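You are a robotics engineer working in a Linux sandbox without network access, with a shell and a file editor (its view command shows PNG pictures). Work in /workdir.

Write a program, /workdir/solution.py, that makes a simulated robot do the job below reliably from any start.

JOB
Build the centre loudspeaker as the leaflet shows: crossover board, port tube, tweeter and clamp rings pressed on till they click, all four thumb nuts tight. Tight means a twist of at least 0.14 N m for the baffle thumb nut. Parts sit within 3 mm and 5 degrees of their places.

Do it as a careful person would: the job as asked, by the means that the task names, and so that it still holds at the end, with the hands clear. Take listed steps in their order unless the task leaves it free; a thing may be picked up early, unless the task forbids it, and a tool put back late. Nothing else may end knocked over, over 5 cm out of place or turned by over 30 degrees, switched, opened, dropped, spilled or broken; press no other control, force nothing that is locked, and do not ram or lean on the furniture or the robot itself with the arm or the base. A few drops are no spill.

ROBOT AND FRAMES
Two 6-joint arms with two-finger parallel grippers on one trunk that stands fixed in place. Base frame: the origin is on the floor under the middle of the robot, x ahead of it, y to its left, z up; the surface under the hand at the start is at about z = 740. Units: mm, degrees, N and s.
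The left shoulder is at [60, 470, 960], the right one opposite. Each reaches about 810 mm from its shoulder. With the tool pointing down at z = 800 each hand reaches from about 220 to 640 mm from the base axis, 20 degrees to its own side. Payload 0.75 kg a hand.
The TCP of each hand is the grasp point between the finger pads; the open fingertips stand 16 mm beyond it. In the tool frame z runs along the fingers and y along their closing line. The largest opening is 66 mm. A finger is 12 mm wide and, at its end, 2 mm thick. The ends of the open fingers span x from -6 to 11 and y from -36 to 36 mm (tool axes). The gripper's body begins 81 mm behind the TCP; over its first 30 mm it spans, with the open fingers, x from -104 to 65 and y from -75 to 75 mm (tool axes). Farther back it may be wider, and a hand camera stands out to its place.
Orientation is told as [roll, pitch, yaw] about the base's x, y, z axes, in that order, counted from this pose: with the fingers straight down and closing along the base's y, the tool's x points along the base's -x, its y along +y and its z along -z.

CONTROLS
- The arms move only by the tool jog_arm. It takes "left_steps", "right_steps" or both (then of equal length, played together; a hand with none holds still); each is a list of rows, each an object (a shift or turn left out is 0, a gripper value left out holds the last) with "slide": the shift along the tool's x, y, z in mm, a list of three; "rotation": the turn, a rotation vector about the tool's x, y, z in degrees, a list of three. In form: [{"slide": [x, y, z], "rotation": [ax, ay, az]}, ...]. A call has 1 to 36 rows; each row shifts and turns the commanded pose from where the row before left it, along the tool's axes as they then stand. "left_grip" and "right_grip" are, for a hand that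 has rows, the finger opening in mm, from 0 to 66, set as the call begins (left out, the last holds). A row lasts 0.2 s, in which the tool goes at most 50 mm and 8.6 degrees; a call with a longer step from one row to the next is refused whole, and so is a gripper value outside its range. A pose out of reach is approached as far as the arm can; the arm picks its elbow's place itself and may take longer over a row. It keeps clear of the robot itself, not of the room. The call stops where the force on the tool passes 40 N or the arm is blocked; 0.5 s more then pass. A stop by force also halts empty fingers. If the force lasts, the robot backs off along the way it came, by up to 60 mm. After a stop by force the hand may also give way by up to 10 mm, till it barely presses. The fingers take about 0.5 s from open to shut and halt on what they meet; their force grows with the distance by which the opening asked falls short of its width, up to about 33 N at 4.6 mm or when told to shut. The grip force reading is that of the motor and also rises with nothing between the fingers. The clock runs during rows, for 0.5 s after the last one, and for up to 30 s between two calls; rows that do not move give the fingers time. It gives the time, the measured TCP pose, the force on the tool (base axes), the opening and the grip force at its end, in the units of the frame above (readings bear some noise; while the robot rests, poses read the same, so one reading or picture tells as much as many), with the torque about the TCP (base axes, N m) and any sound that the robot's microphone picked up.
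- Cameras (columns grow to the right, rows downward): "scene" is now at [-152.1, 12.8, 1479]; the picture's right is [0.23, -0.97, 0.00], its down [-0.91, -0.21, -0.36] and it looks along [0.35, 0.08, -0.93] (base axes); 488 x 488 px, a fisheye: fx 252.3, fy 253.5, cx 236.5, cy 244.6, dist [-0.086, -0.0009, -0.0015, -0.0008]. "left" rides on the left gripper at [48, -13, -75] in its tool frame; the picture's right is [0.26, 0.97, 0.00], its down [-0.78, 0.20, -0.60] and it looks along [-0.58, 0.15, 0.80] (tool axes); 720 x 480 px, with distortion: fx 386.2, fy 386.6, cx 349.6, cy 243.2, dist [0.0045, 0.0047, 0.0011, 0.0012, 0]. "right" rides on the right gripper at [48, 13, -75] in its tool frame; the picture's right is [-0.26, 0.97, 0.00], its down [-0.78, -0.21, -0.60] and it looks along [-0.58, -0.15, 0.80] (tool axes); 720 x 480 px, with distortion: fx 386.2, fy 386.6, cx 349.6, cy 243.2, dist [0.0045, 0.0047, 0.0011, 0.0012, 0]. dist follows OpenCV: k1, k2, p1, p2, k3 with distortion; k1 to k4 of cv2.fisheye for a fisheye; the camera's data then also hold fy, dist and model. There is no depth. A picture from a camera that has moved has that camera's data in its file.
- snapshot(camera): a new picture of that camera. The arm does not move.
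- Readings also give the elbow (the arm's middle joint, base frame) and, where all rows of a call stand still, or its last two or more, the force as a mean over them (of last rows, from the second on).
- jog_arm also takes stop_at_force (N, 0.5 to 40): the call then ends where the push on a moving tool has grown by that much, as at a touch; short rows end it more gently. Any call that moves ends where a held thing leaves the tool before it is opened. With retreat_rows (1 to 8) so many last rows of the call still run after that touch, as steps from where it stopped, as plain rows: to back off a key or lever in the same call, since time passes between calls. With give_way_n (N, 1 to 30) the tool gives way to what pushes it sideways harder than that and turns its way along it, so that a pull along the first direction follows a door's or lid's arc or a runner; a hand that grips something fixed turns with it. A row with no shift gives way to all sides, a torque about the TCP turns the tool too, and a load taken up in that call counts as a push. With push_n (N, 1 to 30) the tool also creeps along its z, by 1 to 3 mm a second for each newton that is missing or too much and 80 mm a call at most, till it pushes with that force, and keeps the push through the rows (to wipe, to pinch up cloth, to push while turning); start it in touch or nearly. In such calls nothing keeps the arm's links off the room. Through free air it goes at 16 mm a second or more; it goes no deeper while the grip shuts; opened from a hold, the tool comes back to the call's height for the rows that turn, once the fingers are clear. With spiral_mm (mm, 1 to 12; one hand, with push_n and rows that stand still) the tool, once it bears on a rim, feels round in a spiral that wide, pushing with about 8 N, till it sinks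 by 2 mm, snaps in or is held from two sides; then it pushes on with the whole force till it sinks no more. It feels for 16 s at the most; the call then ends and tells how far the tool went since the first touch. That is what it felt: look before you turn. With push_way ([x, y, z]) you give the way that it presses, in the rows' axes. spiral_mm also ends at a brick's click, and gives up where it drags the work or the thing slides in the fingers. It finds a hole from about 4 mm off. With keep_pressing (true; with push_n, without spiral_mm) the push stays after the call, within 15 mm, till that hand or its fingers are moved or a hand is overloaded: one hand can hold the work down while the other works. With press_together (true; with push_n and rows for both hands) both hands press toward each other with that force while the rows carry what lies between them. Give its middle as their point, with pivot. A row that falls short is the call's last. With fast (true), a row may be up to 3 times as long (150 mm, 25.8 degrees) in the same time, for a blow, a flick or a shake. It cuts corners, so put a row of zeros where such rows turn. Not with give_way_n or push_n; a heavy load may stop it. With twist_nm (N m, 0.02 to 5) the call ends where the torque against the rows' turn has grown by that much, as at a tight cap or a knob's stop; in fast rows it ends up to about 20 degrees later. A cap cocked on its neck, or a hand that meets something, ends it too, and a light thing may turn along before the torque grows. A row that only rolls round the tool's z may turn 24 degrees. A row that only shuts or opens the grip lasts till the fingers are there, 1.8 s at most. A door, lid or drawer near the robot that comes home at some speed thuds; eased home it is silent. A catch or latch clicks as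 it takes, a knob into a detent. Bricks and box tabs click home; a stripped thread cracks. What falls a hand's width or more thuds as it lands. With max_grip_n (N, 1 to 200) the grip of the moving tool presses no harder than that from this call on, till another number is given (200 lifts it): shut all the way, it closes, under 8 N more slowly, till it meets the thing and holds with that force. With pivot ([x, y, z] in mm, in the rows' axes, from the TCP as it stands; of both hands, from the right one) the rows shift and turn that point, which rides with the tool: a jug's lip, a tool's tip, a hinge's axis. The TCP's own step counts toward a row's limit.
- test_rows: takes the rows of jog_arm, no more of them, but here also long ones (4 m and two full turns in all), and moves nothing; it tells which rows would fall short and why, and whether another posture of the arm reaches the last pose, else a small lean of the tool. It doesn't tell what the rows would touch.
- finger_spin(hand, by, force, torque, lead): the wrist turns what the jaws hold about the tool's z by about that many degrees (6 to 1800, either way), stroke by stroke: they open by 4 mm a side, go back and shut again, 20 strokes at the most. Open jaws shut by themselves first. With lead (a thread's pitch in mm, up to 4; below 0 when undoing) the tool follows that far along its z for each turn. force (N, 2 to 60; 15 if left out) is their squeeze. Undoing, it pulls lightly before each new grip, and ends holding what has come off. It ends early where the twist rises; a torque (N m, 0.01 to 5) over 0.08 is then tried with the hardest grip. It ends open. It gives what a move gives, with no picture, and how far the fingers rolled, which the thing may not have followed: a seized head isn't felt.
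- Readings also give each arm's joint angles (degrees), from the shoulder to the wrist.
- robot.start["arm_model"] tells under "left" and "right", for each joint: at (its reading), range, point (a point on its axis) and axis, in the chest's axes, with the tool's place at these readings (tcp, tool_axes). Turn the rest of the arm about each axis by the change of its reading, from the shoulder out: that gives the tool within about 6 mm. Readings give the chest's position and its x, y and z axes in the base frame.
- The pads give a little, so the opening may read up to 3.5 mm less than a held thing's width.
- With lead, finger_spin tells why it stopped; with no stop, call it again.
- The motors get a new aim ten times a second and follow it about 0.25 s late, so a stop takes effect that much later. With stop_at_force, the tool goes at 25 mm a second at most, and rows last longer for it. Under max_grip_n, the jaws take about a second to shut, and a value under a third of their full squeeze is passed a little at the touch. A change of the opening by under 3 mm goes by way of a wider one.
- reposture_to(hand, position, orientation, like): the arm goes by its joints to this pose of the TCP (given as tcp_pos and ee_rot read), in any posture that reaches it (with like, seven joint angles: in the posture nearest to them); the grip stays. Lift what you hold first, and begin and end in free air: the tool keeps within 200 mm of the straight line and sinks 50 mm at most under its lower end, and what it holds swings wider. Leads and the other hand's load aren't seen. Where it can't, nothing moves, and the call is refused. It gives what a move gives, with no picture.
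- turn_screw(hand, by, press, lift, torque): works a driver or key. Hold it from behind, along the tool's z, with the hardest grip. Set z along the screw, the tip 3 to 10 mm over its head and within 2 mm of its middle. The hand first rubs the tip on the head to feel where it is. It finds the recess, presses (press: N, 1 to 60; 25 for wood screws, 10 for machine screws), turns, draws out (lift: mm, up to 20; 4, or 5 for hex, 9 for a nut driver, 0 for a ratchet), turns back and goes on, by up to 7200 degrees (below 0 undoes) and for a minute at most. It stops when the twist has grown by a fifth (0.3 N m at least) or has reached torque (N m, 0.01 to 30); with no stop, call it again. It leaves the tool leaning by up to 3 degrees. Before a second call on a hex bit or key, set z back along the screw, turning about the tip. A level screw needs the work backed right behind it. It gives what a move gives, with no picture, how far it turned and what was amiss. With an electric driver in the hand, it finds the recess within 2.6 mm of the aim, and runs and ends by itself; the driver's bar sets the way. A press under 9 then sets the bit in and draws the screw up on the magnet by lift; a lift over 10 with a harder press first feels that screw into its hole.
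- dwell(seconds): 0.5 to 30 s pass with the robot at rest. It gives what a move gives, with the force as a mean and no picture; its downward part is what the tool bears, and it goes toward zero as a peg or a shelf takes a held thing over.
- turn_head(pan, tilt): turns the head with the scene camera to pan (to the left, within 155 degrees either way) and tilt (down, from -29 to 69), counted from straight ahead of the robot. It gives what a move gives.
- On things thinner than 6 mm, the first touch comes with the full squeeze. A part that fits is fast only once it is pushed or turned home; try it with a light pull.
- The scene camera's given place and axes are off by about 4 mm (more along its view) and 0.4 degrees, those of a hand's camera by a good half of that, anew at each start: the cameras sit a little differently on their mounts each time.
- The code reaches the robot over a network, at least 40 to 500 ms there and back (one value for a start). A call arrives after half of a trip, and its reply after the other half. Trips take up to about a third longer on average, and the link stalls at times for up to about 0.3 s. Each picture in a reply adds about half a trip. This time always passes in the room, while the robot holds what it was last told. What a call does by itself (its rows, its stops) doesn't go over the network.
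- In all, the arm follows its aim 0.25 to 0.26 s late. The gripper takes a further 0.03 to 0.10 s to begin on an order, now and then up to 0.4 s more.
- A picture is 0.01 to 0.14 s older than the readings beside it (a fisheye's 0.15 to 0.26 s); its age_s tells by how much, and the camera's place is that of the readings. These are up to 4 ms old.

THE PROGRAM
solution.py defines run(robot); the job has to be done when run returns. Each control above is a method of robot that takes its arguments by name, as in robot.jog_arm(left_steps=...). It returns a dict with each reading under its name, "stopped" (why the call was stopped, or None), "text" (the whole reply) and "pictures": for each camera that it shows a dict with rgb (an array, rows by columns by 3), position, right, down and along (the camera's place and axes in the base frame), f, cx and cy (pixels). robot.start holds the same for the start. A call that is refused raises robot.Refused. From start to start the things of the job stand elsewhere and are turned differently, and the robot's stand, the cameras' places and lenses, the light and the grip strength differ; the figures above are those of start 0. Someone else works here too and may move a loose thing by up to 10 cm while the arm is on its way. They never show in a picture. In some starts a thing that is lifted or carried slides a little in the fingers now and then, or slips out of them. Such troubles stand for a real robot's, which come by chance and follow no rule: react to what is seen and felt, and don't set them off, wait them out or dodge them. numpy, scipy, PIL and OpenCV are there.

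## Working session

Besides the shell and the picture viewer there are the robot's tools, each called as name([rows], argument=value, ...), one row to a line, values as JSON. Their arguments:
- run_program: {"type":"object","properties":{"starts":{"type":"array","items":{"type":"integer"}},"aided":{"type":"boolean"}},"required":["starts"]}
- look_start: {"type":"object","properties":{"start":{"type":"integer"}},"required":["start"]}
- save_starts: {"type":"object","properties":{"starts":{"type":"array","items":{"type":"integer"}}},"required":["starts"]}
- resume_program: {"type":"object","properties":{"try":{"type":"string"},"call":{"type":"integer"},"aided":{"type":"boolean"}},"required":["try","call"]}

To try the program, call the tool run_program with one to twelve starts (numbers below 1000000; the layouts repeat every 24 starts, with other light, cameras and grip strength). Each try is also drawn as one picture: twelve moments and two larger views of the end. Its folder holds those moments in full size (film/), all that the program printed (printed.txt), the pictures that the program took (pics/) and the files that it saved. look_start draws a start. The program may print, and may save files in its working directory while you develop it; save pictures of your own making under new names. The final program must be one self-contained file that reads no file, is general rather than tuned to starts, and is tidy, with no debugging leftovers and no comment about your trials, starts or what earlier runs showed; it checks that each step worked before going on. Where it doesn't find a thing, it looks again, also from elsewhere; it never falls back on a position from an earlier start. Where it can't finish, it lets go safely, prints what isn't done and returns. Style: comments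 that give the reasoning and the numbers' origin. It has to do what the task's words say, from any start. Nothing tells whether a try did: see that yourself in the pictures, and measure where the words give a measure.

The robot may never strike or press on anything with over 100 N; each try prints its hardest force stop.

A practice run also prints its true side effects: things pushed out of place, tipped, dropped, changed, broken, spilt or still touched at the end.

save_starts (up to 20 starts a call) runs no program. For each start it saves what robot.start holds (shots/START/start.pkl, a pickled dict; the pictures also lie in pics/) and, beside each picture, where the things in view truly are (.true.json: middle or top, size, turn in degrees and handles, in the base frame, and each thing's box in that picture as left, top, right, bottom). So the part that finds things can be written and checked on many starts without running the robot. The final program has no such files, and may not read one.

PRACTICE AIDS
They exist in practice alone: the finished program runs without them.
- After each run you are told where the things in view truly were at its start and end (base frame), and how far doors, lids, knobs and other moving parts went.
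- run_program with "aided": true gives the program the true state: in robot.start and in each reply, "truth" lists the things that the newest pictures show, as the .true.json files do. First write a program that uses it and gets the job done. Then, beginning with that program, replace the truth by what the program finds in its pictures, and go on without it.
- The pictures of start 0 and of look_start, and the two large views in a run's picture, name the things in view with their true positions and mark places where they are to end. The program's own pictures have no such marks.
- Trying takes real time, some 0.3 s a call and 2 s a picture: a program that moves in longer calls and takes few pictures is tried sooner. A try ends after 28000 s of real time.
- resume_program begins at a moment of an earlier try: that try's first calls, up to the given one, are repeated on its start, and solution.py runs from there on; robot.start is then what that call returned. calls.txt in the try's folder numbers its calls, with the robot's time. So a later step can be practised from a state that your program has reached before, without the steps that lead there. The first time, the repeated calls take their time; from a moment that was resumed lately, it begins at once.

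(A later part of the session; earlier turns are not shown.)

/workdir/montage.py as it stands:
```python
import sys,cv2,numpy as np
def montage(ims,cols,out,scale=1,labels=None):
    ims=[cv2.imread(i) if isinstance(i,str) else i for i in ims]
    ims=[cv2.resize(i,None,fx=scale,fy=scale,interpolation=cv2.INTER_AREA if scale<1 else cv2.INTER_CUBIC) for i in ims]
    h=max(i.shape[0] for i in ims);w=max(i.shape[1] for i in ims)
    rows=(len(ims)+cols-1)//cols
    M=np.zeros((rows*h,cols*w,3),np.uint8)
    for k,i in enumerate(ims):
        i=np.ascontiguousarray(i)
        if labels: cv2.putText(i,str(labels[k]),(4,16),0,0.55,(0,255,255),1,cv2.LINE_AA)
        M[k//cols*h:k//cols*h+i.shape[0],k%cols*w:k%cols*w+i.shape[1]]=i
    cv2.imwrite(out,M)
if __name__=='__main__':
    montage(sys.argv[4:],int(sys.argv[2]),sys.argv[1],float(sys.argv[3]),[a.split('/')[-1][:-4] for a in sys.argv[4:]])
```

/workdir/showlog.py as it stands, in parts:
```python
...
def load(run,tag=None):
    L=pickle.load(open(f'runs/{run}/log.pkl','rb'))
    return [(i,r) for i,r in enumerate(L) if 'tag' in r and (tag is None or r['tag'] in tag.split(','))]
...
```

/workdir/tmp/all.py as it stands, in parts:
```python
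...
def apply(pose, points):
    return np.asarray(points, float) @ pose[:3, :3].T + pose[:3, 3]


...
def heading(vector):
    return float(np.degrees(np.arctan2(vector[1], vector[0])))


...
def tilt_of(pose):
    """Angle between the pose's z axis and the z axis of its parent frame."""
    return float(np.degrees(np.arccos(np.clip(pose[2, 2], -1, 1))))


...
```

run_program(starts=[0,3,15,20], aided=true)

```text
start 0: the program ran to its end; ended at 660 s after 319 calls; force stops 0; side effects: none; picture: runs/020_start0/film.png
truly, at the start (base frame, mm): speaker cabinet middle [542.0, 114.0, 788.0], turned -90.0 degrees; window brace middle [547.0, 380.0, 778.0], turned -8.0 degrees; front baffle middle [535.0, 523.0, 762.0], turned -8.0 degrees; felt pad middle [417.0, 183.0, 751.0], turned 44.0 degrees; felt pad middle [382.0, 97.0, 751.0], turned -88.0 degrees; woofer middle [425.0, -230.0, 767.0], turned 107.0 degrees; woofer middle [399.0, -3.0, 761.0], turned -15.0 degrees; crossover board middle [661.0, 81.0, 751.0], turned 106.0 degrees; tweeter middle [742.0, -244.0, 752.0], turned 84.0 degrees; port tube middle [489.0, -138.0, 773.0], turned 170.0 degrees; clamp ring middle [494.0, -405.0, 746.0], turned 12.0 degrees; clamp ring middle [515.0, -200.0, 752.0], turned -90.0 degrees; baffle thumb nut middle [372.0, -370.0, 747.0], turned 165.0 degrees; baffle thumb nut middle [427.0, -294.0, 753.0], turned -58.0 degrees; baffle thumb nut middle [698.0, -331.0, 747.0], turned 52.0 degrees; baffle thumb nut middle [547.0, -146.0, 753.0], turned -5.0 degrees
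truly, at the end (base frame, mm): speaker cabinet middle [395.0, 98.0, 788.0], turned -90.0 degrees; window brace middle [395.0, 167.0, 781.0], turned 90.0 degrees; front baffle middle [536.0, 523.0, 762.0], turned -8.0 degrees; felt pad middle [396.0, -3.0, 760.0], turned 90.0 degrees; felt pad middle [396.0, 125.0, 760.0], turned -90.0 degrees; woofer middle [425.0, -230.0, 767.0], turned 107.0 degrees; crossover board middle [396.0, 62.0, 765.0], turned -89.0 degrees; port tube middle [489.0, -138.0, 773.0], turned 170.0 degrees; clamp ring middle [494.0, -405.0, 746.0], turned 12.0 degrees; clamp ring middle [515.0, -200.0, 752.0], turned -90.0 degrees; baffle thumb nut middle [372.0, -370.0, 747.0], turned 165.0 degrees; baffle thumb nut middle [427.0, -294.0, 753.0], turned -58.0 degrees; speaker driver tray middle [520.0, -190.0, 746.0], turned -90.0 degrees; orange plug middle [400.0, -521.0, 746.0], turned -175.0 degrees; orange plug middle [440.0, -521.0, 746.0], turned -80.0 degrees; red plug middle [474.0, -521.0, 746.0], turned -6.0 degrees

start 3: the program ran to its end; ended at 1499 s after 819 calls; force stops 0; side effects: sp tweeter is still touched; sp tweeter does not stay where it was left; picture: runs/020_start3/film.png
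truly, at the start (base frame, mm): speaker cabinet middle [558.0, 20.0, 788.0], turned -111.0 degrees; window brace middle [508.0, 284.0, 778.0], turned 0.0 degrees; front baffle middle [477.0, 424.0, 762.0], turned 0.0 degrees; felt pad middle [420.0, 310.0, 757.0], turned -139.0 degrees; felt pad middle [401.0, 58.0, 751.0], turned -160.0 degrees; woofer middle [739.0, -408.0, 761.0], turned 111.0 degrees; woofer middle [464.0, -322.0, 767.0], turned 0.0 degrees; crossover board middle [698.0, 336.0, 751.0], turned -53.0 degrees; tweeter middle [328.0, -464.0, 752.0], turned -149.0 degrees; port tube middle [451.0, -506.0, 767.0], turned 131.0 degrees; clamp ring middle [659.0, -290.0, 746.0], turned 83.0 degrees; clamp ring middle [448.0, -222.0, 752.0], turned -102.0 degrees; baffle thumb nut middle [590.0, -259.0, 753.0], turned 5.0 degrees; baffle thumb nut middle [516.0, -210.0, 753.0], turned 1.0 degrees; baffle thumb nut middle [419.0, -34.0, 747.0], turned -130.0 degrees; baffle thumb nut middle [416.0, -101.0, 747.0], turned 170.0 degrees
truly, at the end (base frame, mm): speaker cabinet middle [343.0, 44.0, 788.0], turned -152.0 degrees; window brace middle [404.0, 76.0, 781.0], turned 28.0 degrees; front baffle middle [337.0, 41.0, 819.0], turned -152.0 degrees; felt pad middle [369.0, 56.0, 760.0], turned -152.0 degrees; felt pad middle [253.0, -5.0, 760.0], turned -152.0 degrees; woofer middle [739.0, -408.0, 761.0], turned 111.0 degrees; woofer middle [463.0, -317.0, 767.0], turned 1.0 degrees; crossover board middle [311.0, 27.0, 765.0], turned -152.0 degrees; tweeter middle [325.0, 34.0, 839.0], turned -164.0 degrees; clamp ring middle [659.0, -290.0, 746.0], turned 83.0 degrees; clamp ring middle [445.0, -218.0, 752.0], turned -101.0 degrees; baffle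 thumb nut middle [198.0, 17.0, 831.0], turned 16.0 degrees; baffle thumb nut middle [240.0, -61.0, 831.0], turned -150.0 degrees; blue gig t-shirt middle [442.0, 749.0, 793.0], its own corners (two of the hem, then the upper outer ends) [[532.0, 719.0, 742.0], [487.0, 737.0, 741.0], [518.0, 809.0, 755.0], [520.0, 787.0, 742.0]], the middle of its top edge [400.0, 748.0, 838.0], 10% lying open; speaker driver tray middle [469.0, -285.0, 746.0], turned -89.0 degrees; speaker panel tray middle [476.0, 349.0, 749.0], turned -90.0 degrees

start 15: the program ran to its end; ended at 642 s after 286 calls; force stops 0; side effects: none; picture: runs/020_start15/film.png
truly, at the start (base frame, mm): speaker cabinet middle [450.0, 70.0, 788.0], turned -90.0 degrees; window brace middle [449.0, 326.0, 778.0], turned 3.0 degrees; front baffle middle [410.0, 464.0, 762.0], turned 3.0 degrees; felt pad middle [308.0, 319.0, 757.0], turned 3.0 degrees; felt pad middle [382.0, 323.0, 757.0], turned 3.0 degrees; woofer middle [404.0, -147.0, 767.0], turned -138.0 degrees; woofer middle [460.0, -260.0, 767.0], turned 20.0 degrees; crossover board middle [335.0, 162.0, 751.0], turned 70.0 degrees; tweeter middle [330.0, -243.0, 758.0], turned 172.0 degrees; port tube middle [307.0, -427.0, 767.0], turned 77.0 degrees; clamp ring middle [387.0, -448.0, 746.0], turned 78.0 degrees; clamp ring middle [314.0, 8.0, 746.0], turned 129.0 degrees; baffle thumb nut middle [557.0, -39.0, 747.0], turned 134.0 degrees; baffle thumb nut middle [315.0, 94.0, 747.0], turned -15.0 degrees; speaker driver tray middle [420.0, -240.0, 746.0], turned -90.0 degrees; speaker leaflet middle [742.0, 77.0, 873.0], turned -87.0 degrees
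truly, at the end (base frame, mm): speaker cabinet middle [296.0, 57.0, 788.0], turned -90.0 degrees; window brace middle [295.0, 126.0, 781.0], turned 90.0 degrees; front baffle middle [410.0, 464.0, 762.0], turned 3.0 degrees; felt pad middle [295.0, 85.0, 760.0], turned 90.0 degrees; felt pad middle [383.0, 323.0, 757.0], turned 3.0 degrees; woofer middle [404.0, -147.0, 767.0], turned -138.0 degrees; woofer middle [460.0, -260.0, 767.0], turned 20.0 degrees; crossover board middle [296.0, 21.0, 765.0], turned -90.0 degrees; tweeter middle [330.0, -243.0, 758.0], turned 172.0 degrees; port tube middle [307.0, -427.0, 767.0], turned 77.0 degrees; clamp ring middle [387.0, -448.0, 746.0], turned 78.0 degrees; clamp ring middle [333.0, -319.0, 752.0], turned 89.0 degrees; baffle thumb nut middle [557.0, -39.0, 747.0], turned 134.0 degrees; baffle thumb nut middle [551.0, 220.0, 747.0], turned 25.0 degrees; orange plug middle [300.0, -571.0, 746.0], turned -175.0 degrees; orange plug middle [340.0, -571.0, 746.0], turned -80.0 degrees

start 20: the program ran to its end; ended at 950 s after 505 calls; force stops 0; side effects: none; picture: runs/020_start20/film.png
truly, at the start (base frame, mm): speaker cabinet middle [450.0, 20.0, 788.0], turned -90.0 degrees; window brace middle [462.0, 280.0, 778.0], turned 0.0 degrees; front baffle middle [430.0, 420.0, 762.0], turned 0.0 degrees; felt pad middle [333.0, 103.0, 751.0], turned 39.0 degrees; felt pad middle [527.0, 279.0, 757.0], turned -113.0 degrees; woofer middle [420.0, -193.0, 767.0], turned -85.0 degrees; woofer middle [336.0, -100.0, 761.0], turned -60.0 degrees; crossover board middle [625.0, 278.0, 751.0], turned -179.0 degrees; tweeter middle [635.0, -429.0, 752.0], turned 28.0 degrees; port tube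 middle [373.0, -318.0, 773.0], turned -58.0 degrees; clamp ring middle [470.0, -486.0, 746.0], turned -26.0 degrees; clamp ring middle [571.0, -75.0, 746.0], turned -44.0 degrees; baffle thumb nut middle [593.0, 45.0, 747.0], turned 148.0 degrees; baffle thumb nut middle [638.0, -263.0, 747.0], turned 27.0 degrees; baffle thumb nut middle [575.0, -301.0, 747.0], turned 25.0 degrees; speaker driver tray middle [420.0, -290.0, 746.0], turned -90.0 degrees
truly, at the end (base frame, mm): speaker cabinet middle [346.0, 51.0, 788.0], turned -90.0 degrees; window brace middle [345.0, 120.0, 781.0], turned 90.0 degrees; front baffle middle [430.0, 420.0, 762.0], turned 0.0 degrees; felt pad middle [352.0, 255.0, 757.0], turned 90.0 degrees; felt pad middle [348.0, 79.0, 760.0], turned -90.0 degrees; woofer middle [420.0, -193.0, 767.0], turned -85.0 degrees; woofer middle [333.0, -221.0, 767.0], turned -80.0 degrees; crossover board middle [346.0, 15.0, 765.0], turned -89.0 degrees; tweeter middle [635.0, -429.0, 752.0], turned 28.0 degrees; port tube middle [373.0, -318.0, 773.0], turned -59.0 degrees; clamp ring middle [470.0, -486.0, 746.0], turned -26.0 degrees; clamp ring middle [571.0, -75.0, 746.0], turned -44.0 degrees; baffle thumb nut middle [593.0, 45.0, 747.0], turned 148.0 degrees; orange plug middle [300.0, -621.0, 746.0], turned -175.0 degrees; orange plug middle [340.0, -621.0, 746.0], turned -80.0 degrees; red plug middle [374.0, -621.0, 746.0], turned -6.0 degrees
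```

```bash
cd /workdir; cat > sum.sh <<'E'
for d in /workdir/runs/$1_*; do echo "## $d"; grep -E "^Trying|^  at|^DONE|^END|Error|Stuck|Trouble|REFUSED|heard=[a-z]*(pop|thud|crack)|force on the tool|blocked" $d/out.txt | cut -c1-150 | tr '\n' '|' | sed 's/Trying again: //g; s/|  at/ @/g' | cut -c1-${2:-1200}; echo; grep STEP $d/out.txt | tail -1; done
E
sh sum.sh 020
```

```text
## /workdir/runs/020_start0
the felt pad did not go all the way in. @ 319|    raise Stuck(f"no hand gets the {kind.name} to its place")|<run_path>.Stuck: no hand gets the felt pad to its place|END calls 319 MB 654 real 548 cpu 96|

STEP felt pad 291
## /workdir/runs/020_start15
the felt pad did not go all the way in. @ 286|    raise Stuck(f"no hand gets the {kind.name} to its place")|<run_path>.Stuck: no hand gets the felt pad to its place|END calls 286 MB 667 real 556 cpu 118|

STEP felt pad 257
## /workdir/runs/020_start20
the crossover board does not go in. @ 409|the felt pad did not go all the way in. @ 505|    raise Stuck(f"no hand gets the {kind.name} to its place")|<run_path>.Stuck: no hand gets the felt pad to its place|END calls 505 MB 755 real 888 cpu 260|

STEP felt pad 476
## /workdir/runs/020_start3
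TypeError: can't multiply sequence by non-int of type 'numpy.bool'|END calls 819 MB 659 real 1341 cpu 127|

STEP tweeter 800
```

```bash
cd /workdir && cat > lg.sh <<'E'
# lg.sh RUN FROM TO [filter-out]
sed -n "/$2/,/$3/p" /workdir/runs/$1/out.txt | grep -vE "${4:-^$}" | sed 's/  */ /g; s/\[ /[/g; s/ \]/]/g; s/np.float64//g; s/-0\. /0 /g; s/0\. /0 /g; s/jog_arm stopped=//' | cut -c1-170
E
sh lg.sh 020_start0 "STEP felt" Trying watch; for s in 15 20 3; do echo; sh lg.sh 020_start$s "STEP felt" "Trying\|STEP baf" "watch|cab|hold|pick|check|STEP|lower [1-9][0-9]"; done; sh lg.sh 020_start20 "STEP cross" "STEP win" "watch|cab" | head -24
```

```text
STEP felt pad 263
 pick felt pad left lean 0 gap 62 miss [-0.3 0.3 0.1] 272
 hold 0.87 0.92 83 gap 38.8 [0.4 0 -0.2 -0.1 -0.1 0.2] 275
 hold 0.22 0.97 88 gap 38.8 [1.4 0 3.3 -0.1 4.7 -0.] 277
 cab 0.90 108 [0 -0.2 -0.2 0.]
 hold 0.89 0.89 81 gap 38.8 279
 cab 0.82 80 [-0.1 -0.1 0.3 -0.]
 over 4 [0.5 0.1 68. 0.1 -0.2 -0.1]
 lower 58.0 [0.5 -0.2 58.9 -0.1 0.1 -0.1] [2. -2. 4.] 282
 lower 41.0 [1.1 -0.2 42.2 -0.2 -0.1 0.] [1. -3. 4.] 283
 lower 24.0 [1.1 -0.5 25.1 -0.3 -0.1 -0.1] [2. -2. 5.] 284
 lower 7.0 [-1. 0.3 8.9 0.2 0.1 0.4] [1. -2. 4.] 285
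 lower -1.5 [-0.2 0.1 -0.5 0.1 0.1 0.2] [-1. 2. 4.] 286
 lower -1 [-1.9 0.3 -1. 0.3 0.2 0.3] [-9. 13. 3.] 287
 cab 0.88 147 [-0.1 0.1 0.1 -0.1]
 seen 1.00 83 [1.3 1. -1.9 0.1 -0.4 0.1] 291
 TRUE pad [([-33.0, 1.0, 20.0], [9.0, 31.0], 0, 0)]
== checkpoint pad1 call 291 real 508
STEP felt pad 291
 pick felt pad left lean 0 gap 62 miss [-0.4 -0.2 -0.3] 300
 hold 0.80 0.95 84 gap 38.7 [0 0 -0.3 -0.1 0.1 0.5] 303
 hold 0.94 0.95 84 gap 38.7 [0 0 -0.1 0 0 0.] 305
 cab 0.94 51 [0.1 0.2 -0.3 -0.1]
 cab 0.86 31 [0.1 8.6 -0.5 -0.2]
 hold 0.92 0.92 81 gap 38.7 307
 cab 0.64 34 [0.3 -3.1 -0.6 -0.1]
 cab 0.59 24 [0.4 8.5 -0.5 -0.3]
 over 4 [0.1 -0.6 67.4 0 0 -0.]
 lower 58.0 [0.1 -0.1 57.3 -0.2 0.2 0.] [0 0 4.] 310
 lower 41.0 [-0.5 -0.4 41.5 0 0.1 -0.1] [2. -3. 4.] 311
 lower 24.0 [-1.3 -1.2 22.4 -0.3 0.4 -0.3] [-3. 4. 3.] 312
 lower 7.0 [-1. -0.9 5.9 -0.4 0.5 -0.1] [-2. 3. 4.] 313
 lower -1.5 [-0.3 -0.5 -1.4 -0.2 0.2 -0.] [6. -6. 9.] 314
 lower -1 [3.3 -0.3 -1.2 0 0 -0.] [10 -14. 8.] 315
 cab 0.81 107 [0.2 0.4 -0.2 -0.1]
 seen 0.98 82 [-0.5 0.1 -3.7 0.6 0.4 -0.3] 319
Trying again: the felt pad did not go all the way in.

 over 3 [0 -0.7 65.6 0 0 -0.]
 lower 7.0 [0.6 -1.1 8.4 0 -0.3 -0.1] [0 0 4.] 280
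 lower -1.5 [0.7 -1. 0 -0.1 -0.2 -0.1] [-4. 6. 3.] 281
 lower -1 [-0.3 -1.1 -0.7 0 0 0.1] [-6. 13. 2.] 282
 seen 1.00 86 [1.2 -0.8 -2.4 0 -0.2 0.1] 286
Trying again: the felt pad did not go all the way in.

 over 3 [0 -0.3 67.1 0 -0.2 0.1]
 lower 7.0 [-1.2 0.7 7.6 -0.2 0.1 -0.] [-1. 2. 4.] 499
 lower -1.5 [-0.7 0.8 -0.9 -0.1 0.1 0.2] [-3. 5. 6.] 500
 lower -1 [-2.3 1.2 -0.8 0 0.3 0.7] [-9. 15. 6.] 501
 seen 0.95 80 [0.6 -4.2 -3.5 -0.2 0.7 0.1] 505
Trying again: the felt pad did not go all the way in.

 over 3 [-0.6 0.2 68.2 -0.1 0.2 0.1]
 lower 7.0 [-0.1 0.8 7.5 0.1 0.1 -0.1] [-2. 2. 5.] 288
 lower -1.5 [0 1. -0.6 0.2 0.1 -0.1] [1. 0 4.] 289
 lower -1 [-1. 1.2 -0.7 0.3 -0.1 -0.1] [-11. 14. 3.] 290
 seen 0.90 78 [1.1 -0.6 -2.3 -0.2 0.1 0.1] 294
 TRUE pad [([-33.3, 0.8, 20.0], [9.0, 31.0], 0, 0)]
 over 4 [-0.1 0.1 67.8 0 0.1 0.]
 lower 7.0 [-1.3 -1.8 4.3 -0.3 0.3 0.1] [-8. 13. 3.] 316
 lower -1.5 [-0.2 -0.7 -0.7 -0.2 0.1 0.1] [-12. 18. 5.] 317
 lower -1 [3.4 -0.2 -0.8 0.2 -0.5 -0.1] [10 -18. 8.] 318
 seen 0.88 83 [-0.7 0 -0.6 0.4 -0.3 -0.2] 322
 TRUE pad [([-33.3, 0.8, 20.0], [9.0, 31.0], 0, 0), ([95.4, -0.0, 23.0], [9.0, 37.0], 9, 0)]
STEP crossover board 275
 pick crossover board left lean 10 gap 49.5 miss [0.4 -0.2 -0.1] 285
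 hold 0.09 0.89 93 gap 26.9 [2. -0.1 0.5 0.2 0 -0.1] 288
 hold 0.88 0.89 93 gap 26.9 [0 0 0 0 0.1 -0.1] 291
 hold 0.93 0.93 97 gap 26.9 293
 over 2.5 [-0.7 -0.1 6.2 0.2 0.2 -0.1]
 lower -2 [0.2 1.4 1.9 0.2 -0.2 0.1] [-4. 8. 6.] 298
 press 4.0 [26.6 -3.2 28.4] [-4. 8. 6.] 26.9
 press 8.0 [26.7 -3.2 28.2] [1. 1. 12.] 26.9
 press 12.0 [26.7 -3.4 27.3] [-2. 5. 15.] 26.9
 hold 0.91 0.91 95 gap 26.9 305
 over 3 [0.3 -0.4 5.2 0 -0.1 -0.1]
 lower -2 [-0.1 1.8 1.8 0.3 0 0.1] [-5. 10 6.] 309
 press 4.0 [26.2 -2.9 28.3] [0 2. 6.] 26.9
 press 8.0 [26.4 -3. 27.8] [2. -2. 12.] 26.9
 press 12.0 [26.4 -3. 27.3] [-4. 6. 14.] 26.9
 hold 0.73 0.73 76 gap 26.9 316
 over 2.5 [-0.1 0.6 6.8 -0.1 0.2 -0.]
 lower -2 [0.2 1.5 1.6 0.2 -0.3 -0.1] [1. 1. 7.] 321
 press 4.0 [27.5 -3.1 28.] [2. -2. 8.] 26.9
 press 8.0 [27.5 -3. 27.9] [0 2. 12.] 26.9
 press 12.0 [27.1 -2.7 27.4] [3. -4. 16.] 26.9
 hold 0.77 0.93 98 gap 26.9 [-0.3 0 0 0.1 -0.7 -0.1] 328
 over 2.5 [-0.4 -0.4 6.1 -0.1 0.2 -0.1]
```

```bash
cd /workdir && sh lg.sh 020_start20 "STEP cross" "STEP win" "watch|press|hold 0.[6-9].* 0.[6-9].* gap [0-9.]* +[0-9]+$" | cut -c1-60 | tr '\n' '|' | cut -c1-3300; python3 show.py 020_start3 3 0.6 294 322g; cp tmp/m.png tmp/m1.png;  python3 show.py 020_start20 3 0.6 505g 293g 316g; python3 -c "
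import cv2,numpy as np
a,b=cv2.imread('tmp/m1.png'),cv2.imread('tmp/m.png');w=max(a.shape[1],b.shape[1]);cv2.imwrite('tmp/m.png',np.vstack([np.pad(x,((0,0),(0,w-x.shape[1]),(0,0))) for x in (a,b)]))"
```

```text
STEP crossover board 275| pick crossover board left lean 10 gap 49.5 miss [0.4 -0.2 -| hold 0.09 0.89 93 gap 26.9 [2. -0.1 0.5 0.2 0 -0.1] 288| hold 0.88 0.89 93 gap 26.9 [0 0 0 0 0.1 -0.1] 291| cab 0.84 206 [0.5 0.2 -0.1 -0.1]| cab 0.86 92 [0.4 -0.2 0 -0.1]| over 2.5 [-0.7 -0.1 6.2 0.2 0.2 -0.1]| lower -2 [0.2 1.4 1.9 0.2 -0.2 0.1] [-4. 8. 6.] 298| cab 0.86 91 [-0.2 0.1 0.1 -0.1]| over 3 [0.3 -0.4 5.2 0 -0.1 -0.1]| lower -2 [-0.1 1.8 1.8 0.3 0 0.1] [-5. 10 6.] 309| cab 0.87 90 [0 0.3 0 -0.]| over 2.5 [-0.1 0.6 6.8 -0.1 0.2 -0.]| lower -2 [0.2 1.5 1.6 0.2 -0.3 -0.1] [1. 1. 7.] 321| hold 0.77 0.93 98 gap 26.9 [-0.3 0 0 0.1 -0.7 -0.1] 328| cab 0.85 89 [-0.2 0.1 0 0.]| over 2.5 [-0.4 -0.4 6.1 -0.1 0.2 -0.1]| lower -2 [1.6 0.8 3.6 0.2 -0.3 0.2] [0 0 4.] 333| hold 0.83 0.90 94 gap 26.9 [0.2 -0.3 -0.6 0.2 -0.2 -0.2] 33| cab 0.84 212 [-0.2 -0.2 -0.2 0.2]| hold 0.74 0.91 96 gap 26.9 [-0.3 0.3 0.6 -0.1 -0.2 0.2] 338| cab 0.90 99 [0.6 -0.1 0.2 -0.]| over 2.5 [0.8 0.4 6. 0.1 0 -0.1]| lower -2 [2.1 1.5 3.9 0.3 -0.6 -0.2] [-4. 9. 6.] 344| cab 0.84 87 [-0.6 0.2 0 -0.1]| over 3 [-0.6 0 7.2 0 0.2 -0.2]| lower -2 [0.3 2.8 4.5 0.5 0 -0.3] [-4. 8. 9.] 351| cab 0.87 95 [0.4 0 0.1 -0.]| over 2.5 [-0.7 -0.4 5.9 0 0.2 -0.]| lower -2 [0.5 0.6 4.8 0.2 -0.2 -0.2] [-5. 8. 12.] 360| cab 0.85 95 [-0.1 -0.3 -0.2 0.]| over 2.5 [-0.2 -0.6 6.7 0 0 -0.]| lower -2 [-0.1 0 2.1 0 0.1 -0.2] [-8. 13. 10.] 368| hold 0.82 0.92 97 gap 26.9 [-0.1 -0.1 -0.2 0 -0.7 -0.2] 375| cab 0.86 203 [-0.4 0.3 0.1 0.2]| cab 0.83 92 [0.7 -0.1 -0.1 -0.2]| over 2.5 [-0.4 0.7 7.1 0.1 0.3 -0.1]| lower -2 [0 1.5 5.5 0.4 0 -0.]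 [-6. 13. 13.] 383| hold 0.61 0.93 99 gap 26.9 [-0.4 0.1 0.1 0 -0.9 0.] 386| cab 0.84 94 [-0.1 0 -0.1 -0.]| over 3 [-0.6 -0.4 8.2 0.1 0 -0.]| lower -2 [0.7 2.3 5.4 0.4 -0.3 -0.1] [-6. 13. 12.] 390| hold 0.60 0.92 98 gap 26.9 [-0.4 0 0 0.1 -1. -0.] 393| cab 0.85 92 [-0.3 0 0.4 0.]| over 2.5 [-0.3 2.5 8. 0.3 0.3 -0.1]| lower -2 [1.4 5. 5.3 0.5 -0.5 -0.1] [5. -1. 14.] 399| cab 0.89 93 [-0.7 -0.4 0 0.2]| over 2.5 [-0.3 1.4 8.6 0.1 0.2 -0.3]| lower -2 [1.7 4.2 5.3 0.5 -0.5 -0.4] [6. -3. 14.] 408|Trying again: the crossover board does not go in.| at 409| hold 1.00 1.00 106 gap 26.9 411| pick crossover board left lean 0 gap 49.5 miss [1. -0.9 1.2| hold 0.14 0.83 96 gap 26.9 [-1.6 0 0.4 0 0.1 1.3] 428| hold 0.83 0.83 96 gap 26.9 [0 0 0.1 -0.1 -0.1 0.] 430| cab 0.87 214 [-1.5 0 -0.5 0.3]| cab 0.76 93 [0.4 0.3 0.2 0.]| over 2.5 [-0.5 0.5 7. 0 0.2 0.]| lower -2 [1.5 2. 4.3 0.4 -0.3 -0.2] [3. -4. 14.] 438| cab 0.80 103 [-0.1 -0.3 0 0.]| over 3 [-0.5 -0.2 5.4 -0.2 0.3 0.1]| [445] None heard=snap| lower -2 [0.1 0.9 -0.9 0.1 -0.2 0.1] [2. -2. 8.] 445| cab 0.85 259 [-0.2 -0.1 0.3 -0.1]| seen 0.79 140 [0 0.3 -1. 0.1 -0.2 0.2] 449| TRUE board [([30.0, 0.0, 25.0], [14.0, 36.0], 0, 1)]|== checkpoint board1 call 449 real 829|STEP window brace 449|
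2
3
```

View /workdir/tmp/m.png

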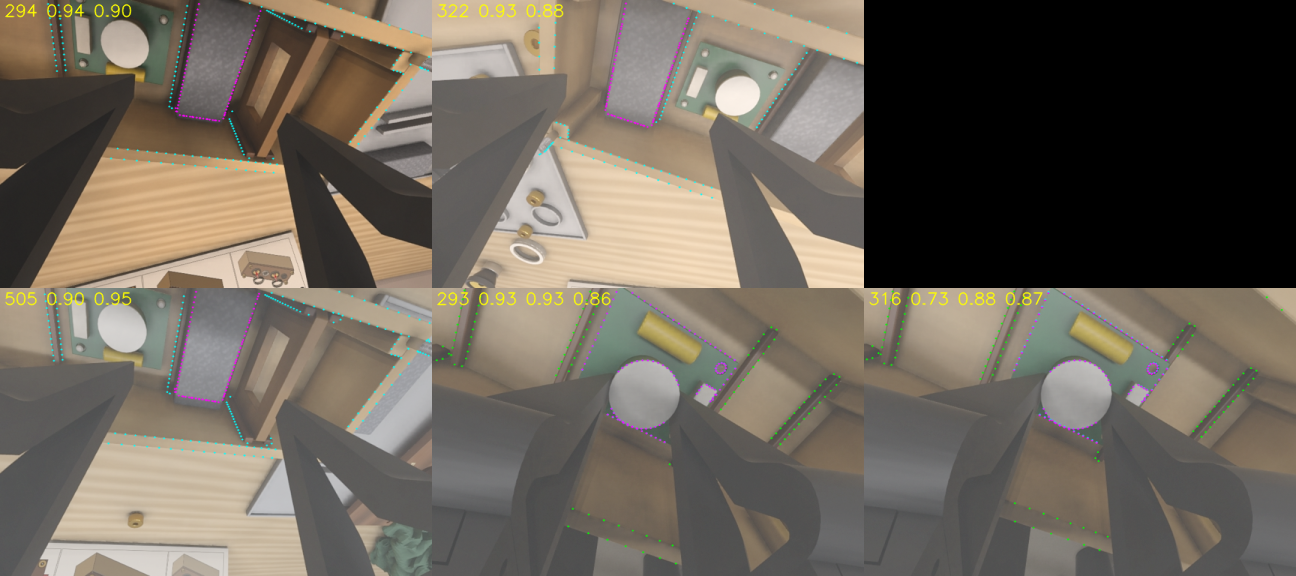

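```bash
cd /workdir && cat > t40.py <<'E'
from dev import *
for run,a,z in (('020_start20',290,409),('020_start20',429,450)):
    L=pickle.load(open(f'runs/{run}/log.pkl','rb'));R=[]
    for n in range(a,z):
        F=[f for f in L['fits'] if f[0]==n];T=L['log'][n][2].get('truth') or []
        c=[t for t in T if 'cabinet' in t['name']];b=[t for t in T if 'board' in t['name']]
        if len(F)>=2 and b:
            C,B=(F[-1][4],F[-2][4]) if n<449 else (F[0][4],F[1][4]);b=b[0]
            print(n,'B',(apply(B,(0,0,11))-b['centre']).round(1),round(heading(B[:,0]),1),b['yaw'],round(tilt_of(B),1),b['tilt'],'C',c and ((apply(C,(-6,0,48))-c[0]['centre']).round(1),c[0]['yaw']),round(heading(C[:,0]),1))
print(b)
E
python3 t40.py; for s in 0 3 15; do sh lg.sh 020_start$s "STEP cross" "STEP felt" "watch|hold|cab|check|lower [1-9]" | cut -c1-70| tr '\n' '|'; echo; done
```

```text
291 B [-2.   0.8 -0.1] -89.6 -90.0 0.5 1 C (array([-1.9,  0.5, -0. ]), -90.0) -90.0
293 B [-3.   0.3  0.2] -89.7 -90.0 0.5 1 C (array([-1.5,  0.2,  0. ]), -90.0) -90.1
305 B [-2.7  0.6 -0.1] -90.1 -90.0 0.5 1 C (array([-1.8,  0.4,  0.1]), -90.0) -90.2
316 B [-2.3  0.1 -0.2] -90.3 -90.0 0.5 1 C (array([-1.8,  0.7,  0.1]), -90.0) -90.2
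328 B [-2.7  0.5  0.5] -90.0 -90.0 0.9 1 C (array([-2. ,  0.7,  0.1]), -90.0) -90.2
336 B [-3.   0.7  0.6] -90.2 -90.0 0.2 0 C (array([-2.3,  0.6, -0.1]), -90.0) -90.0
338 B [-2.1  0.8 -0.2] -90.5 -90.0 0.3 0 C (array([-1.7,  0.4,  0.1]), -90.0) -90.1
347 B [-3.   0.9  0.2] -90.4 -90.0 0.5 1 C (array([-2.3,  0.6,  0.1]), -90.0) -90.2
354 B [-2.6  0.8  0.5] -90.1 -90.0 0.2 0 C (array([-1.9,  0.6,  0.2]), -90.0) -90.2
363 B [-2.8  0.7 -0. ] -90.3 -90.0 0.3 1 C (array([-2. ,  0.3, -0. ]), -90.0) -90.2
375 B [-2.8  0.2  0.5] -90.2 -90.0 0.7 1 C (array([-2.4,  0.6,  0. ]), -90.0) -90.0
377 B [-2.2  0.6 -0.4] -89.9 -90.0 0.3 1 C (array([-1.7,  0.4, -0.1]), -90.0) -90.2
386 B [-2.1  0.6 -0.7] -90.2 -90.0 0.7 1 C (array([-1.8,  0.5, -0.2]), -90.0) -90.2
393 B [-3.   0.5 -0.2] -90.2 -90.0 1.1 1 C (array([-2. ,  0.5,  0.3]), -90.0) -90.2
402 B [-2.6  0.5 -0.5] -90.0 -90.0 0.6 1 C (array([-1.8,  0.1,  0.2]), -90.0) -90.0
430 B [-3.1 -0.1 -0.5] -90.2 -90.0 0.4 0 C (array([-3.3,  0.1, -0.3]), -90.0) -89.7
432 B [-2.1  0.9 -0.6] -89.8 -90.0 0.5 1 C (array([-2.8,  0.3, -0. ]), -90.0) -89.7
441 B [-2.5  0.1 -0.3] -89.7 -90.0 0.7 1 C (array([-2.9,  1. ,  0. ]), -90.0) -89.7
449 B [-2.7  1.   0.4] -89.6 -89.0 0.3 0 C (array([-3.1,  1. ,  0.3]), -90.0) -89.8
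{'name': 'crossover board', 'centre': [346.0, 14.0, 765.0], 'size': [62.0, 52.0, 22.0], 'yaw': -89.0, 'tilt': 0, 'foot_top_z': [754.0, 776.0]}
STEP crossover board 184|carry crossover board [659. 82. 751.] 0 -> [520 169. 740.] 0 184| pick crossover board left lean 50 gap 49.5 miss [0.1 -0.2 1.] 194| pick crossover board left lean 0 gap 49.5 miss [1. -0.6 1.5] 213| over 4 [-0.5 0.4 7.5 0.1 0.3 0.2]| lower -2 [0.6 1.1 5.1 0.3 -0.1 0.3] [-6. 10 10.] 223| over 2.5 [-1.4 -1.2 5.8 -0.3 0.3 -0.1]| [232] None heard=snap| lower -2 [0.7 0.1 -1. 0.1 -0.2 -0.] [0 -1. 7.] 232| seen 0.88 153 [0 0.4 -1.1 0.3 -0.2 0.1] 236| TRUE board [([30.0, 1.0, 25.0], [14.0, 36.0], 0, 1)]|STEP window brace 236| pick window brace left lean 0 gap 30 miss [0.4 0.1 2.2] 245| over 4 [0.7 0 68.7 -0.1 0 0.1]| lower -1.5 [0.2 0.2 -1.1 0 0.1 -0.] [1. -2. 7.] 259| seen 0.81 112 [-1. 0.4 -1. -0.4 0.4 0.] 263| TRUE brace [([-75.0, 0.0, 41.0], [9.0, 73.0], 0, -180)]|STEP felt pad 263|
STEP crossover board 187|carry crossover board [697. 343. 751.] 0 -> [370 257. 746.] 0 187| pick crossover board left lean 20 gap 49.5 miss [-1.4 0.6 -0.3] 196| pick crossover board left lean 0 gap 49.5 miss [-0.2 0.8 0.7] 215| over 4 [-0.3 -0.4 6.7 -0.1 0.2 0.1]| [225] None heard=snap| lower -2 [0.3 0 -0.1 0 0.1 0.1] [6. -8. 12.] 225| seen 0.87 151 [0.1 0.4 -1.1 0.6 -0.1 0.] 229| TRUE board [([30.4, 0.0, 25.0], [14.0, 36.0], 0, 0)]|STEP window brace 229| pick window brace left lean 0 gap 30 miss [0 -0.3 0.1] 238| over 2.5 [0.4 0.3 67.4 0 0 -0.1]| over 4 [-0.3 -0.1 68.1 -0.3 0.1 -0.1]| lower -1.5 [0.7 0.2 0.1 0 0 -0.2] [-1. 2. 7.] 261| seen 0.86 119 [-0.3 1. -1.4 0 0.3 0.] 265| TRUE brace [([-75.1, 0.1, 41.0], [9.0, 73.0], 0, -180)]|STEP felt pad 265|
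STEP crossover board 191| pick crossover board left lean 0 gap 49.5 miss [1.6 -0.1 2.5] 201| over 2.5 [0.5 -0.8 6.5 0.2 0.1 -0.1]| lower -2 [1.8 0.9 5.6 0 -0.6 -0.1] [-3. 3. 13.] 214| over 4 [0 0.1 7.8 -0.1 0 -0.1]| lower -2 [2.2 2. 5.4 0.3 -0.5 -0.1] [1. 0 13.] 220| over 4 [0.3 0.2 10.6 0.1 0 0.]| [226] None heard=snap| lower -2 [-0.4 -1.7 -1. -0.2 0.3 0.] [-4. 7. 7.] 226| seen 0.93 166 [-0.1 -0.1 -1. 0 -0.2 0.3] 230| TRUE board [([30.0, 0.0, 25.0], [14.0, 36.0], 0, 0)]|STEP window brace 230| pick window brace left lean 0 gap 30 miss [0.5 -0.1 0.2] 239| over 4 [0.4 0 69.3 0 -0.2 -0.]| lower -1.5 [1.1 0.2 -0.2 0 0.2 -0.] [1. 0 8.] 253| seen 0.90 126 [-1. 0 -1.1 -0.3 0.5 0.2] 257| TRUE brace [([-75.0, -1.0, 41.0], [9.0, 73.0], 0, -180)]|STEP felt pad 257|
```

```bash
cd /workdir && sh lg.sh 020_start3 "STEP baffle" "END" "watch|hold|cab|check|File|\^" | cut -c1-150 | sed 's/stopped in row/row/; s/; the comm.*//; s/(.* hand): the//' | tr '\n' '|'
```

```text
STEP baffle 322| pick baffle left lean 0 gap 44.5 miss [-0.1 -0.7 -0.1] 333| over 4 [-0.2 -0.2 23.6 0 0.1 0.1]| lower 14.1 [-0.5 -0.2 13.5 -0.2 0.2 -0.1] [-2. 3. 2.] 343| lower 7.0 [0.1 0.4 8.5 0 0.1 0.] [1. -2. 5.] 344| lower -1.5 [0 0.4 0.5 0.1 0.1 -0.] [4. -5. 7.] 345| seen 0.98 219 [0 0 0 -0.1 0 0.] 349| TRUE front [([-0.6, 0.0, 79.0], [75.0, 84.0], 0, 0)]|STEP thumb nut 349|carry thumb nut [340 -129. 747.] 0 -> [346. 20 824.] 0 349| pick thumb nut right lean 0 gap 42.0 miss [0.2 0.8 0.1] 359| pick thumb nut left lean 0 gap 42.0 miss [-0.3 -0.6 1.] 379| over 2.5 [0 -0.3 13.1 -0.2 0.1 0.1]| lower 4.0 [0.4 -0.6 6. 0.2 -0.1 0.] [3. -3. 10.] 391| seen 0.89 116 [0.3 -0.4 -0.8 -0.3 0.2 -0.] 395| nut 0.84 109 6.0 [-0.5 -0.2 5.5] 397| nut 0.86 112 6.0 [0.3 0.1 6.1] 400| nut 0.93 121 5.1 [0.6 -0.5 5.] 406| [409] row 12  held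 thing left the tool| nut 0.94 104 4.2 [4.2 0.7 4.8] 411| nut 0.92 119 3.3 [0.3 -0.3 4.] 417| nut 0.92 120 2.4 [-0.2 -0.5 3.] 422| nut 0.88 115 1.5 [-0.8 -0.4 2.] 426| nut 0.92 120 0.6 [-0.6 -0.5 1.2] 431| nut 0.88 115 0 [-0.7 -0.1 0.2] 437| twists [0.02 0.01 0.04 0 0.01 0.02] 18.6 447| nut 0.92 119 0 [-0.1 0 0.3] 450| [454] row 23  held thing left the tool| nut 0.88 115 0 [1.1 -0.8 0.] 456| twists [0.12 0.17 0.21 0.32 0.32] 18.7 465| nut 0.87 113 0 [-0.5 0.1 -0.4] 469| TRUE nut [([-133.8, -44.5, 91.0], [84.0, 98.0], 0, -66)]|STEP thumb nut 469| pick thumb nut right lean 0 gap 42.0 miss [-0.9 -1. 0.4] 479| over 2.5 [1.2 0.4 13.6 -0.1 -0.2 0.3]| lower 4.0 [-0.4 0.5 5.9 0 0.1 0.2] [3. 3. 9.] 492| seen 0.88 114 [-0.1 -0.7 -1.2 -0.1 -0.5 -0.] 496| nut 0.83 108 6.0 [-0.6 -0.1 5.7] 498| nut 0.90 117 6.0 [-0.1 0.2 5.8] 501| nut 0.91 118 5.1 [0 0.2 5.4] 506| nut 0.91 118 4.2 [0 0.3 4.5] 512| nut 0.91 118 3.3 [0.1 0.2 3.4] 517| nut 0.89 110 2.4 [0.1 0.2 2.7] 523| nut 0.92 119 1.5 [0 0.3 1.5] 527| nut 0.20 19 0.6 [-4.7 1.5 1.] 531| nut 0.00 0 0 [0 0 0.] 536| twists [] 0.1 540| nut 0.22 20 0 [3.6 -2.5 -0.2] 543| nut 0.00 0 0 [0 0 0.] 549| twists [] 0.0 553| nut 0.15 16 0 [2.6 1.4 -0.2] 556| nut 0.00 0 0 [0 0 0.] 562| twists [] 0.0 566| nut 0.12 15 0 [0 5.9 -0.1] 569| nut 0.16 10 0 [-0.1 -0.1 -0.1] 575| twists [0.08 0.13 0.12 0.09] 16.9 583| nut 0.19 15 0 [4.1 -0.7 -0.2] 586| [590] row 21  torque grew by the amount asked| nut 0.95 124 0 [0.7 -5.4 -0.2] 592| twists [0.02 0.12 0.06 0.11 0.26 0.28] 18.3 602| nut 0.86 112 0 [0.5 -0.2 -0.3] 606| TRUE nut [([133.4, 43.8, 91.0], [84.0, 98.0], 0, 2), ([-134.6, -43.5, 91.0], [84.0, 98.0], 0, -66)]|STEP thumb nut 606|carry thumb nut [518. -205. 752.] 0 -> [321. -5. 824.] 0 606| pick thumb nut right lean 0 gap 42.0 miss [0.2 0.3 0.8] 615| pick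 thumb nut left lean 0 gap 42.0 miss [0.4 -1.2 1.7] 635| over 3 [0.2 0.5 13.7 0 0 0.1]| lower 4.0 [-0.8 2.8 10.8 0.5 0.2 0.1] [11. -10 14.] 646| over 2.5 [0.1 -0.4 12.8 -0.1 -0.2 -0.1]| lower 4.0 [0.3 0.5 5.8 -0.1 -0.2 -0.1] [2. -3. 7.] 655| seen 0.90 117 [0.3 -1.1 0.6 0.3 0.1 0.] 659| nut 0.91 118 6.0 [-0.6 0.8 6.2] 661| nut 0.78 101 6.0 [0 0.2 6.6] 664| nut 0.81 105 5.1 [0 0.2 5.4] 670| nut 0.81 105 4.2 [-0.1 0.1 4.5] 676| nut 0.81 105 3.3 [0 0.2 3.7] 682| nut 0.81 105 2.4 [0 0.2 2.8] 688| nut 0.85 110 1.5 [0 0.2 1.8] 692| nut 0.84 109 0.6 [-0.1 0.1 0.8] 697| [701] row 21  torque grew by the amount asked| nut 0.83 108 0 [0.3 -0.1 0.2] 703| twists [0.16 0.17 0.22 0.17 0.28 0.27] 18.4 713| nut 0.89 116 0 [-0.2 1. 0.4] 717| TRUE nut [([-134.7, 43.1, 91.0], [84.0, 98.0], 0, 167), ([-133.7, -45.2, 91.0], [84.0, 98.0], 0, -65)]|STEP thumb nut 717| pick thumb nut right lean 0 gap 42.0 miss [-0.8 -1.5 -0.9] 727| over 2.5 [0 -0.5 13.9 -0.1 0 -0.1]| lower 4.0 [-0.3 -0.6 6.2 -0.2 0.2 0.2] [1. 5. 10.] 739| seen 0.86 112 [-0.1 0.5 -0.8 0.3 -0.3 0.] 743| nut 0.75 98 6.0 [0.1 -0.4 6.] 746| nut 0.78 101 6.0 [0.2 0 6.1] 749| nut 0.85 110 5.1 [-0.3 -0.3 5.2] 755| nut 0.88 114 4.2 [0.3 -0.1 4.3] 761| nut 0.85 111 3.3 [0.1 -0.3 3.3] 767| nut 0.82 106 2.4 [-1.1 -0.2 2.4] 772| nut 0.83 108 1.5 [-0.3 -0.5 1.6] 778| nut 0.85 110 0.6 [-0.7 1. 0.7] 782| [784] row 26  torque grew by the amount asked| nut 0.88 114 0 [0.3 -0.1 0.] 786| twists [0.11 0.21 0.19 0.18 0.27 0.24] 18.4 796| nut 0.72 94 0 [0.2 0 -0.1] 800| TRUE nut [([134.7, -44.2, 91.0], [84.0, 98.0], 0, 168), ([-133.3, 43.9, 91.0], [84.0, 98.0], 0, 166), ([134.2, 44.4, 91.0], [84.0, 98.0], 0, 2)]|STEP tweeter 800| pick tweeter right lean 0 gap 60.6 miss [-0.2 -0.3 0.5] 810| over 4 [0.2 -0.5 20.1 0.1 -0.1 -0.3]|Traceback (most recent call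 last):| try: body(REC)| build(job);print('DONE');job.use(None)| part = persist(job, job.insert, kind, seat)| return step(*arguments)| if self.descend(arm, shift(*aside) @ aim):| heights = list(span(kind.entry - 7, rest + 7, 18)) * (kind.entry > rest + 14)|TypeError: can't multiply sequence by non-int of type 'numpy.bool'||END calls 819 MB 659 real 1341 cpu 127|
```

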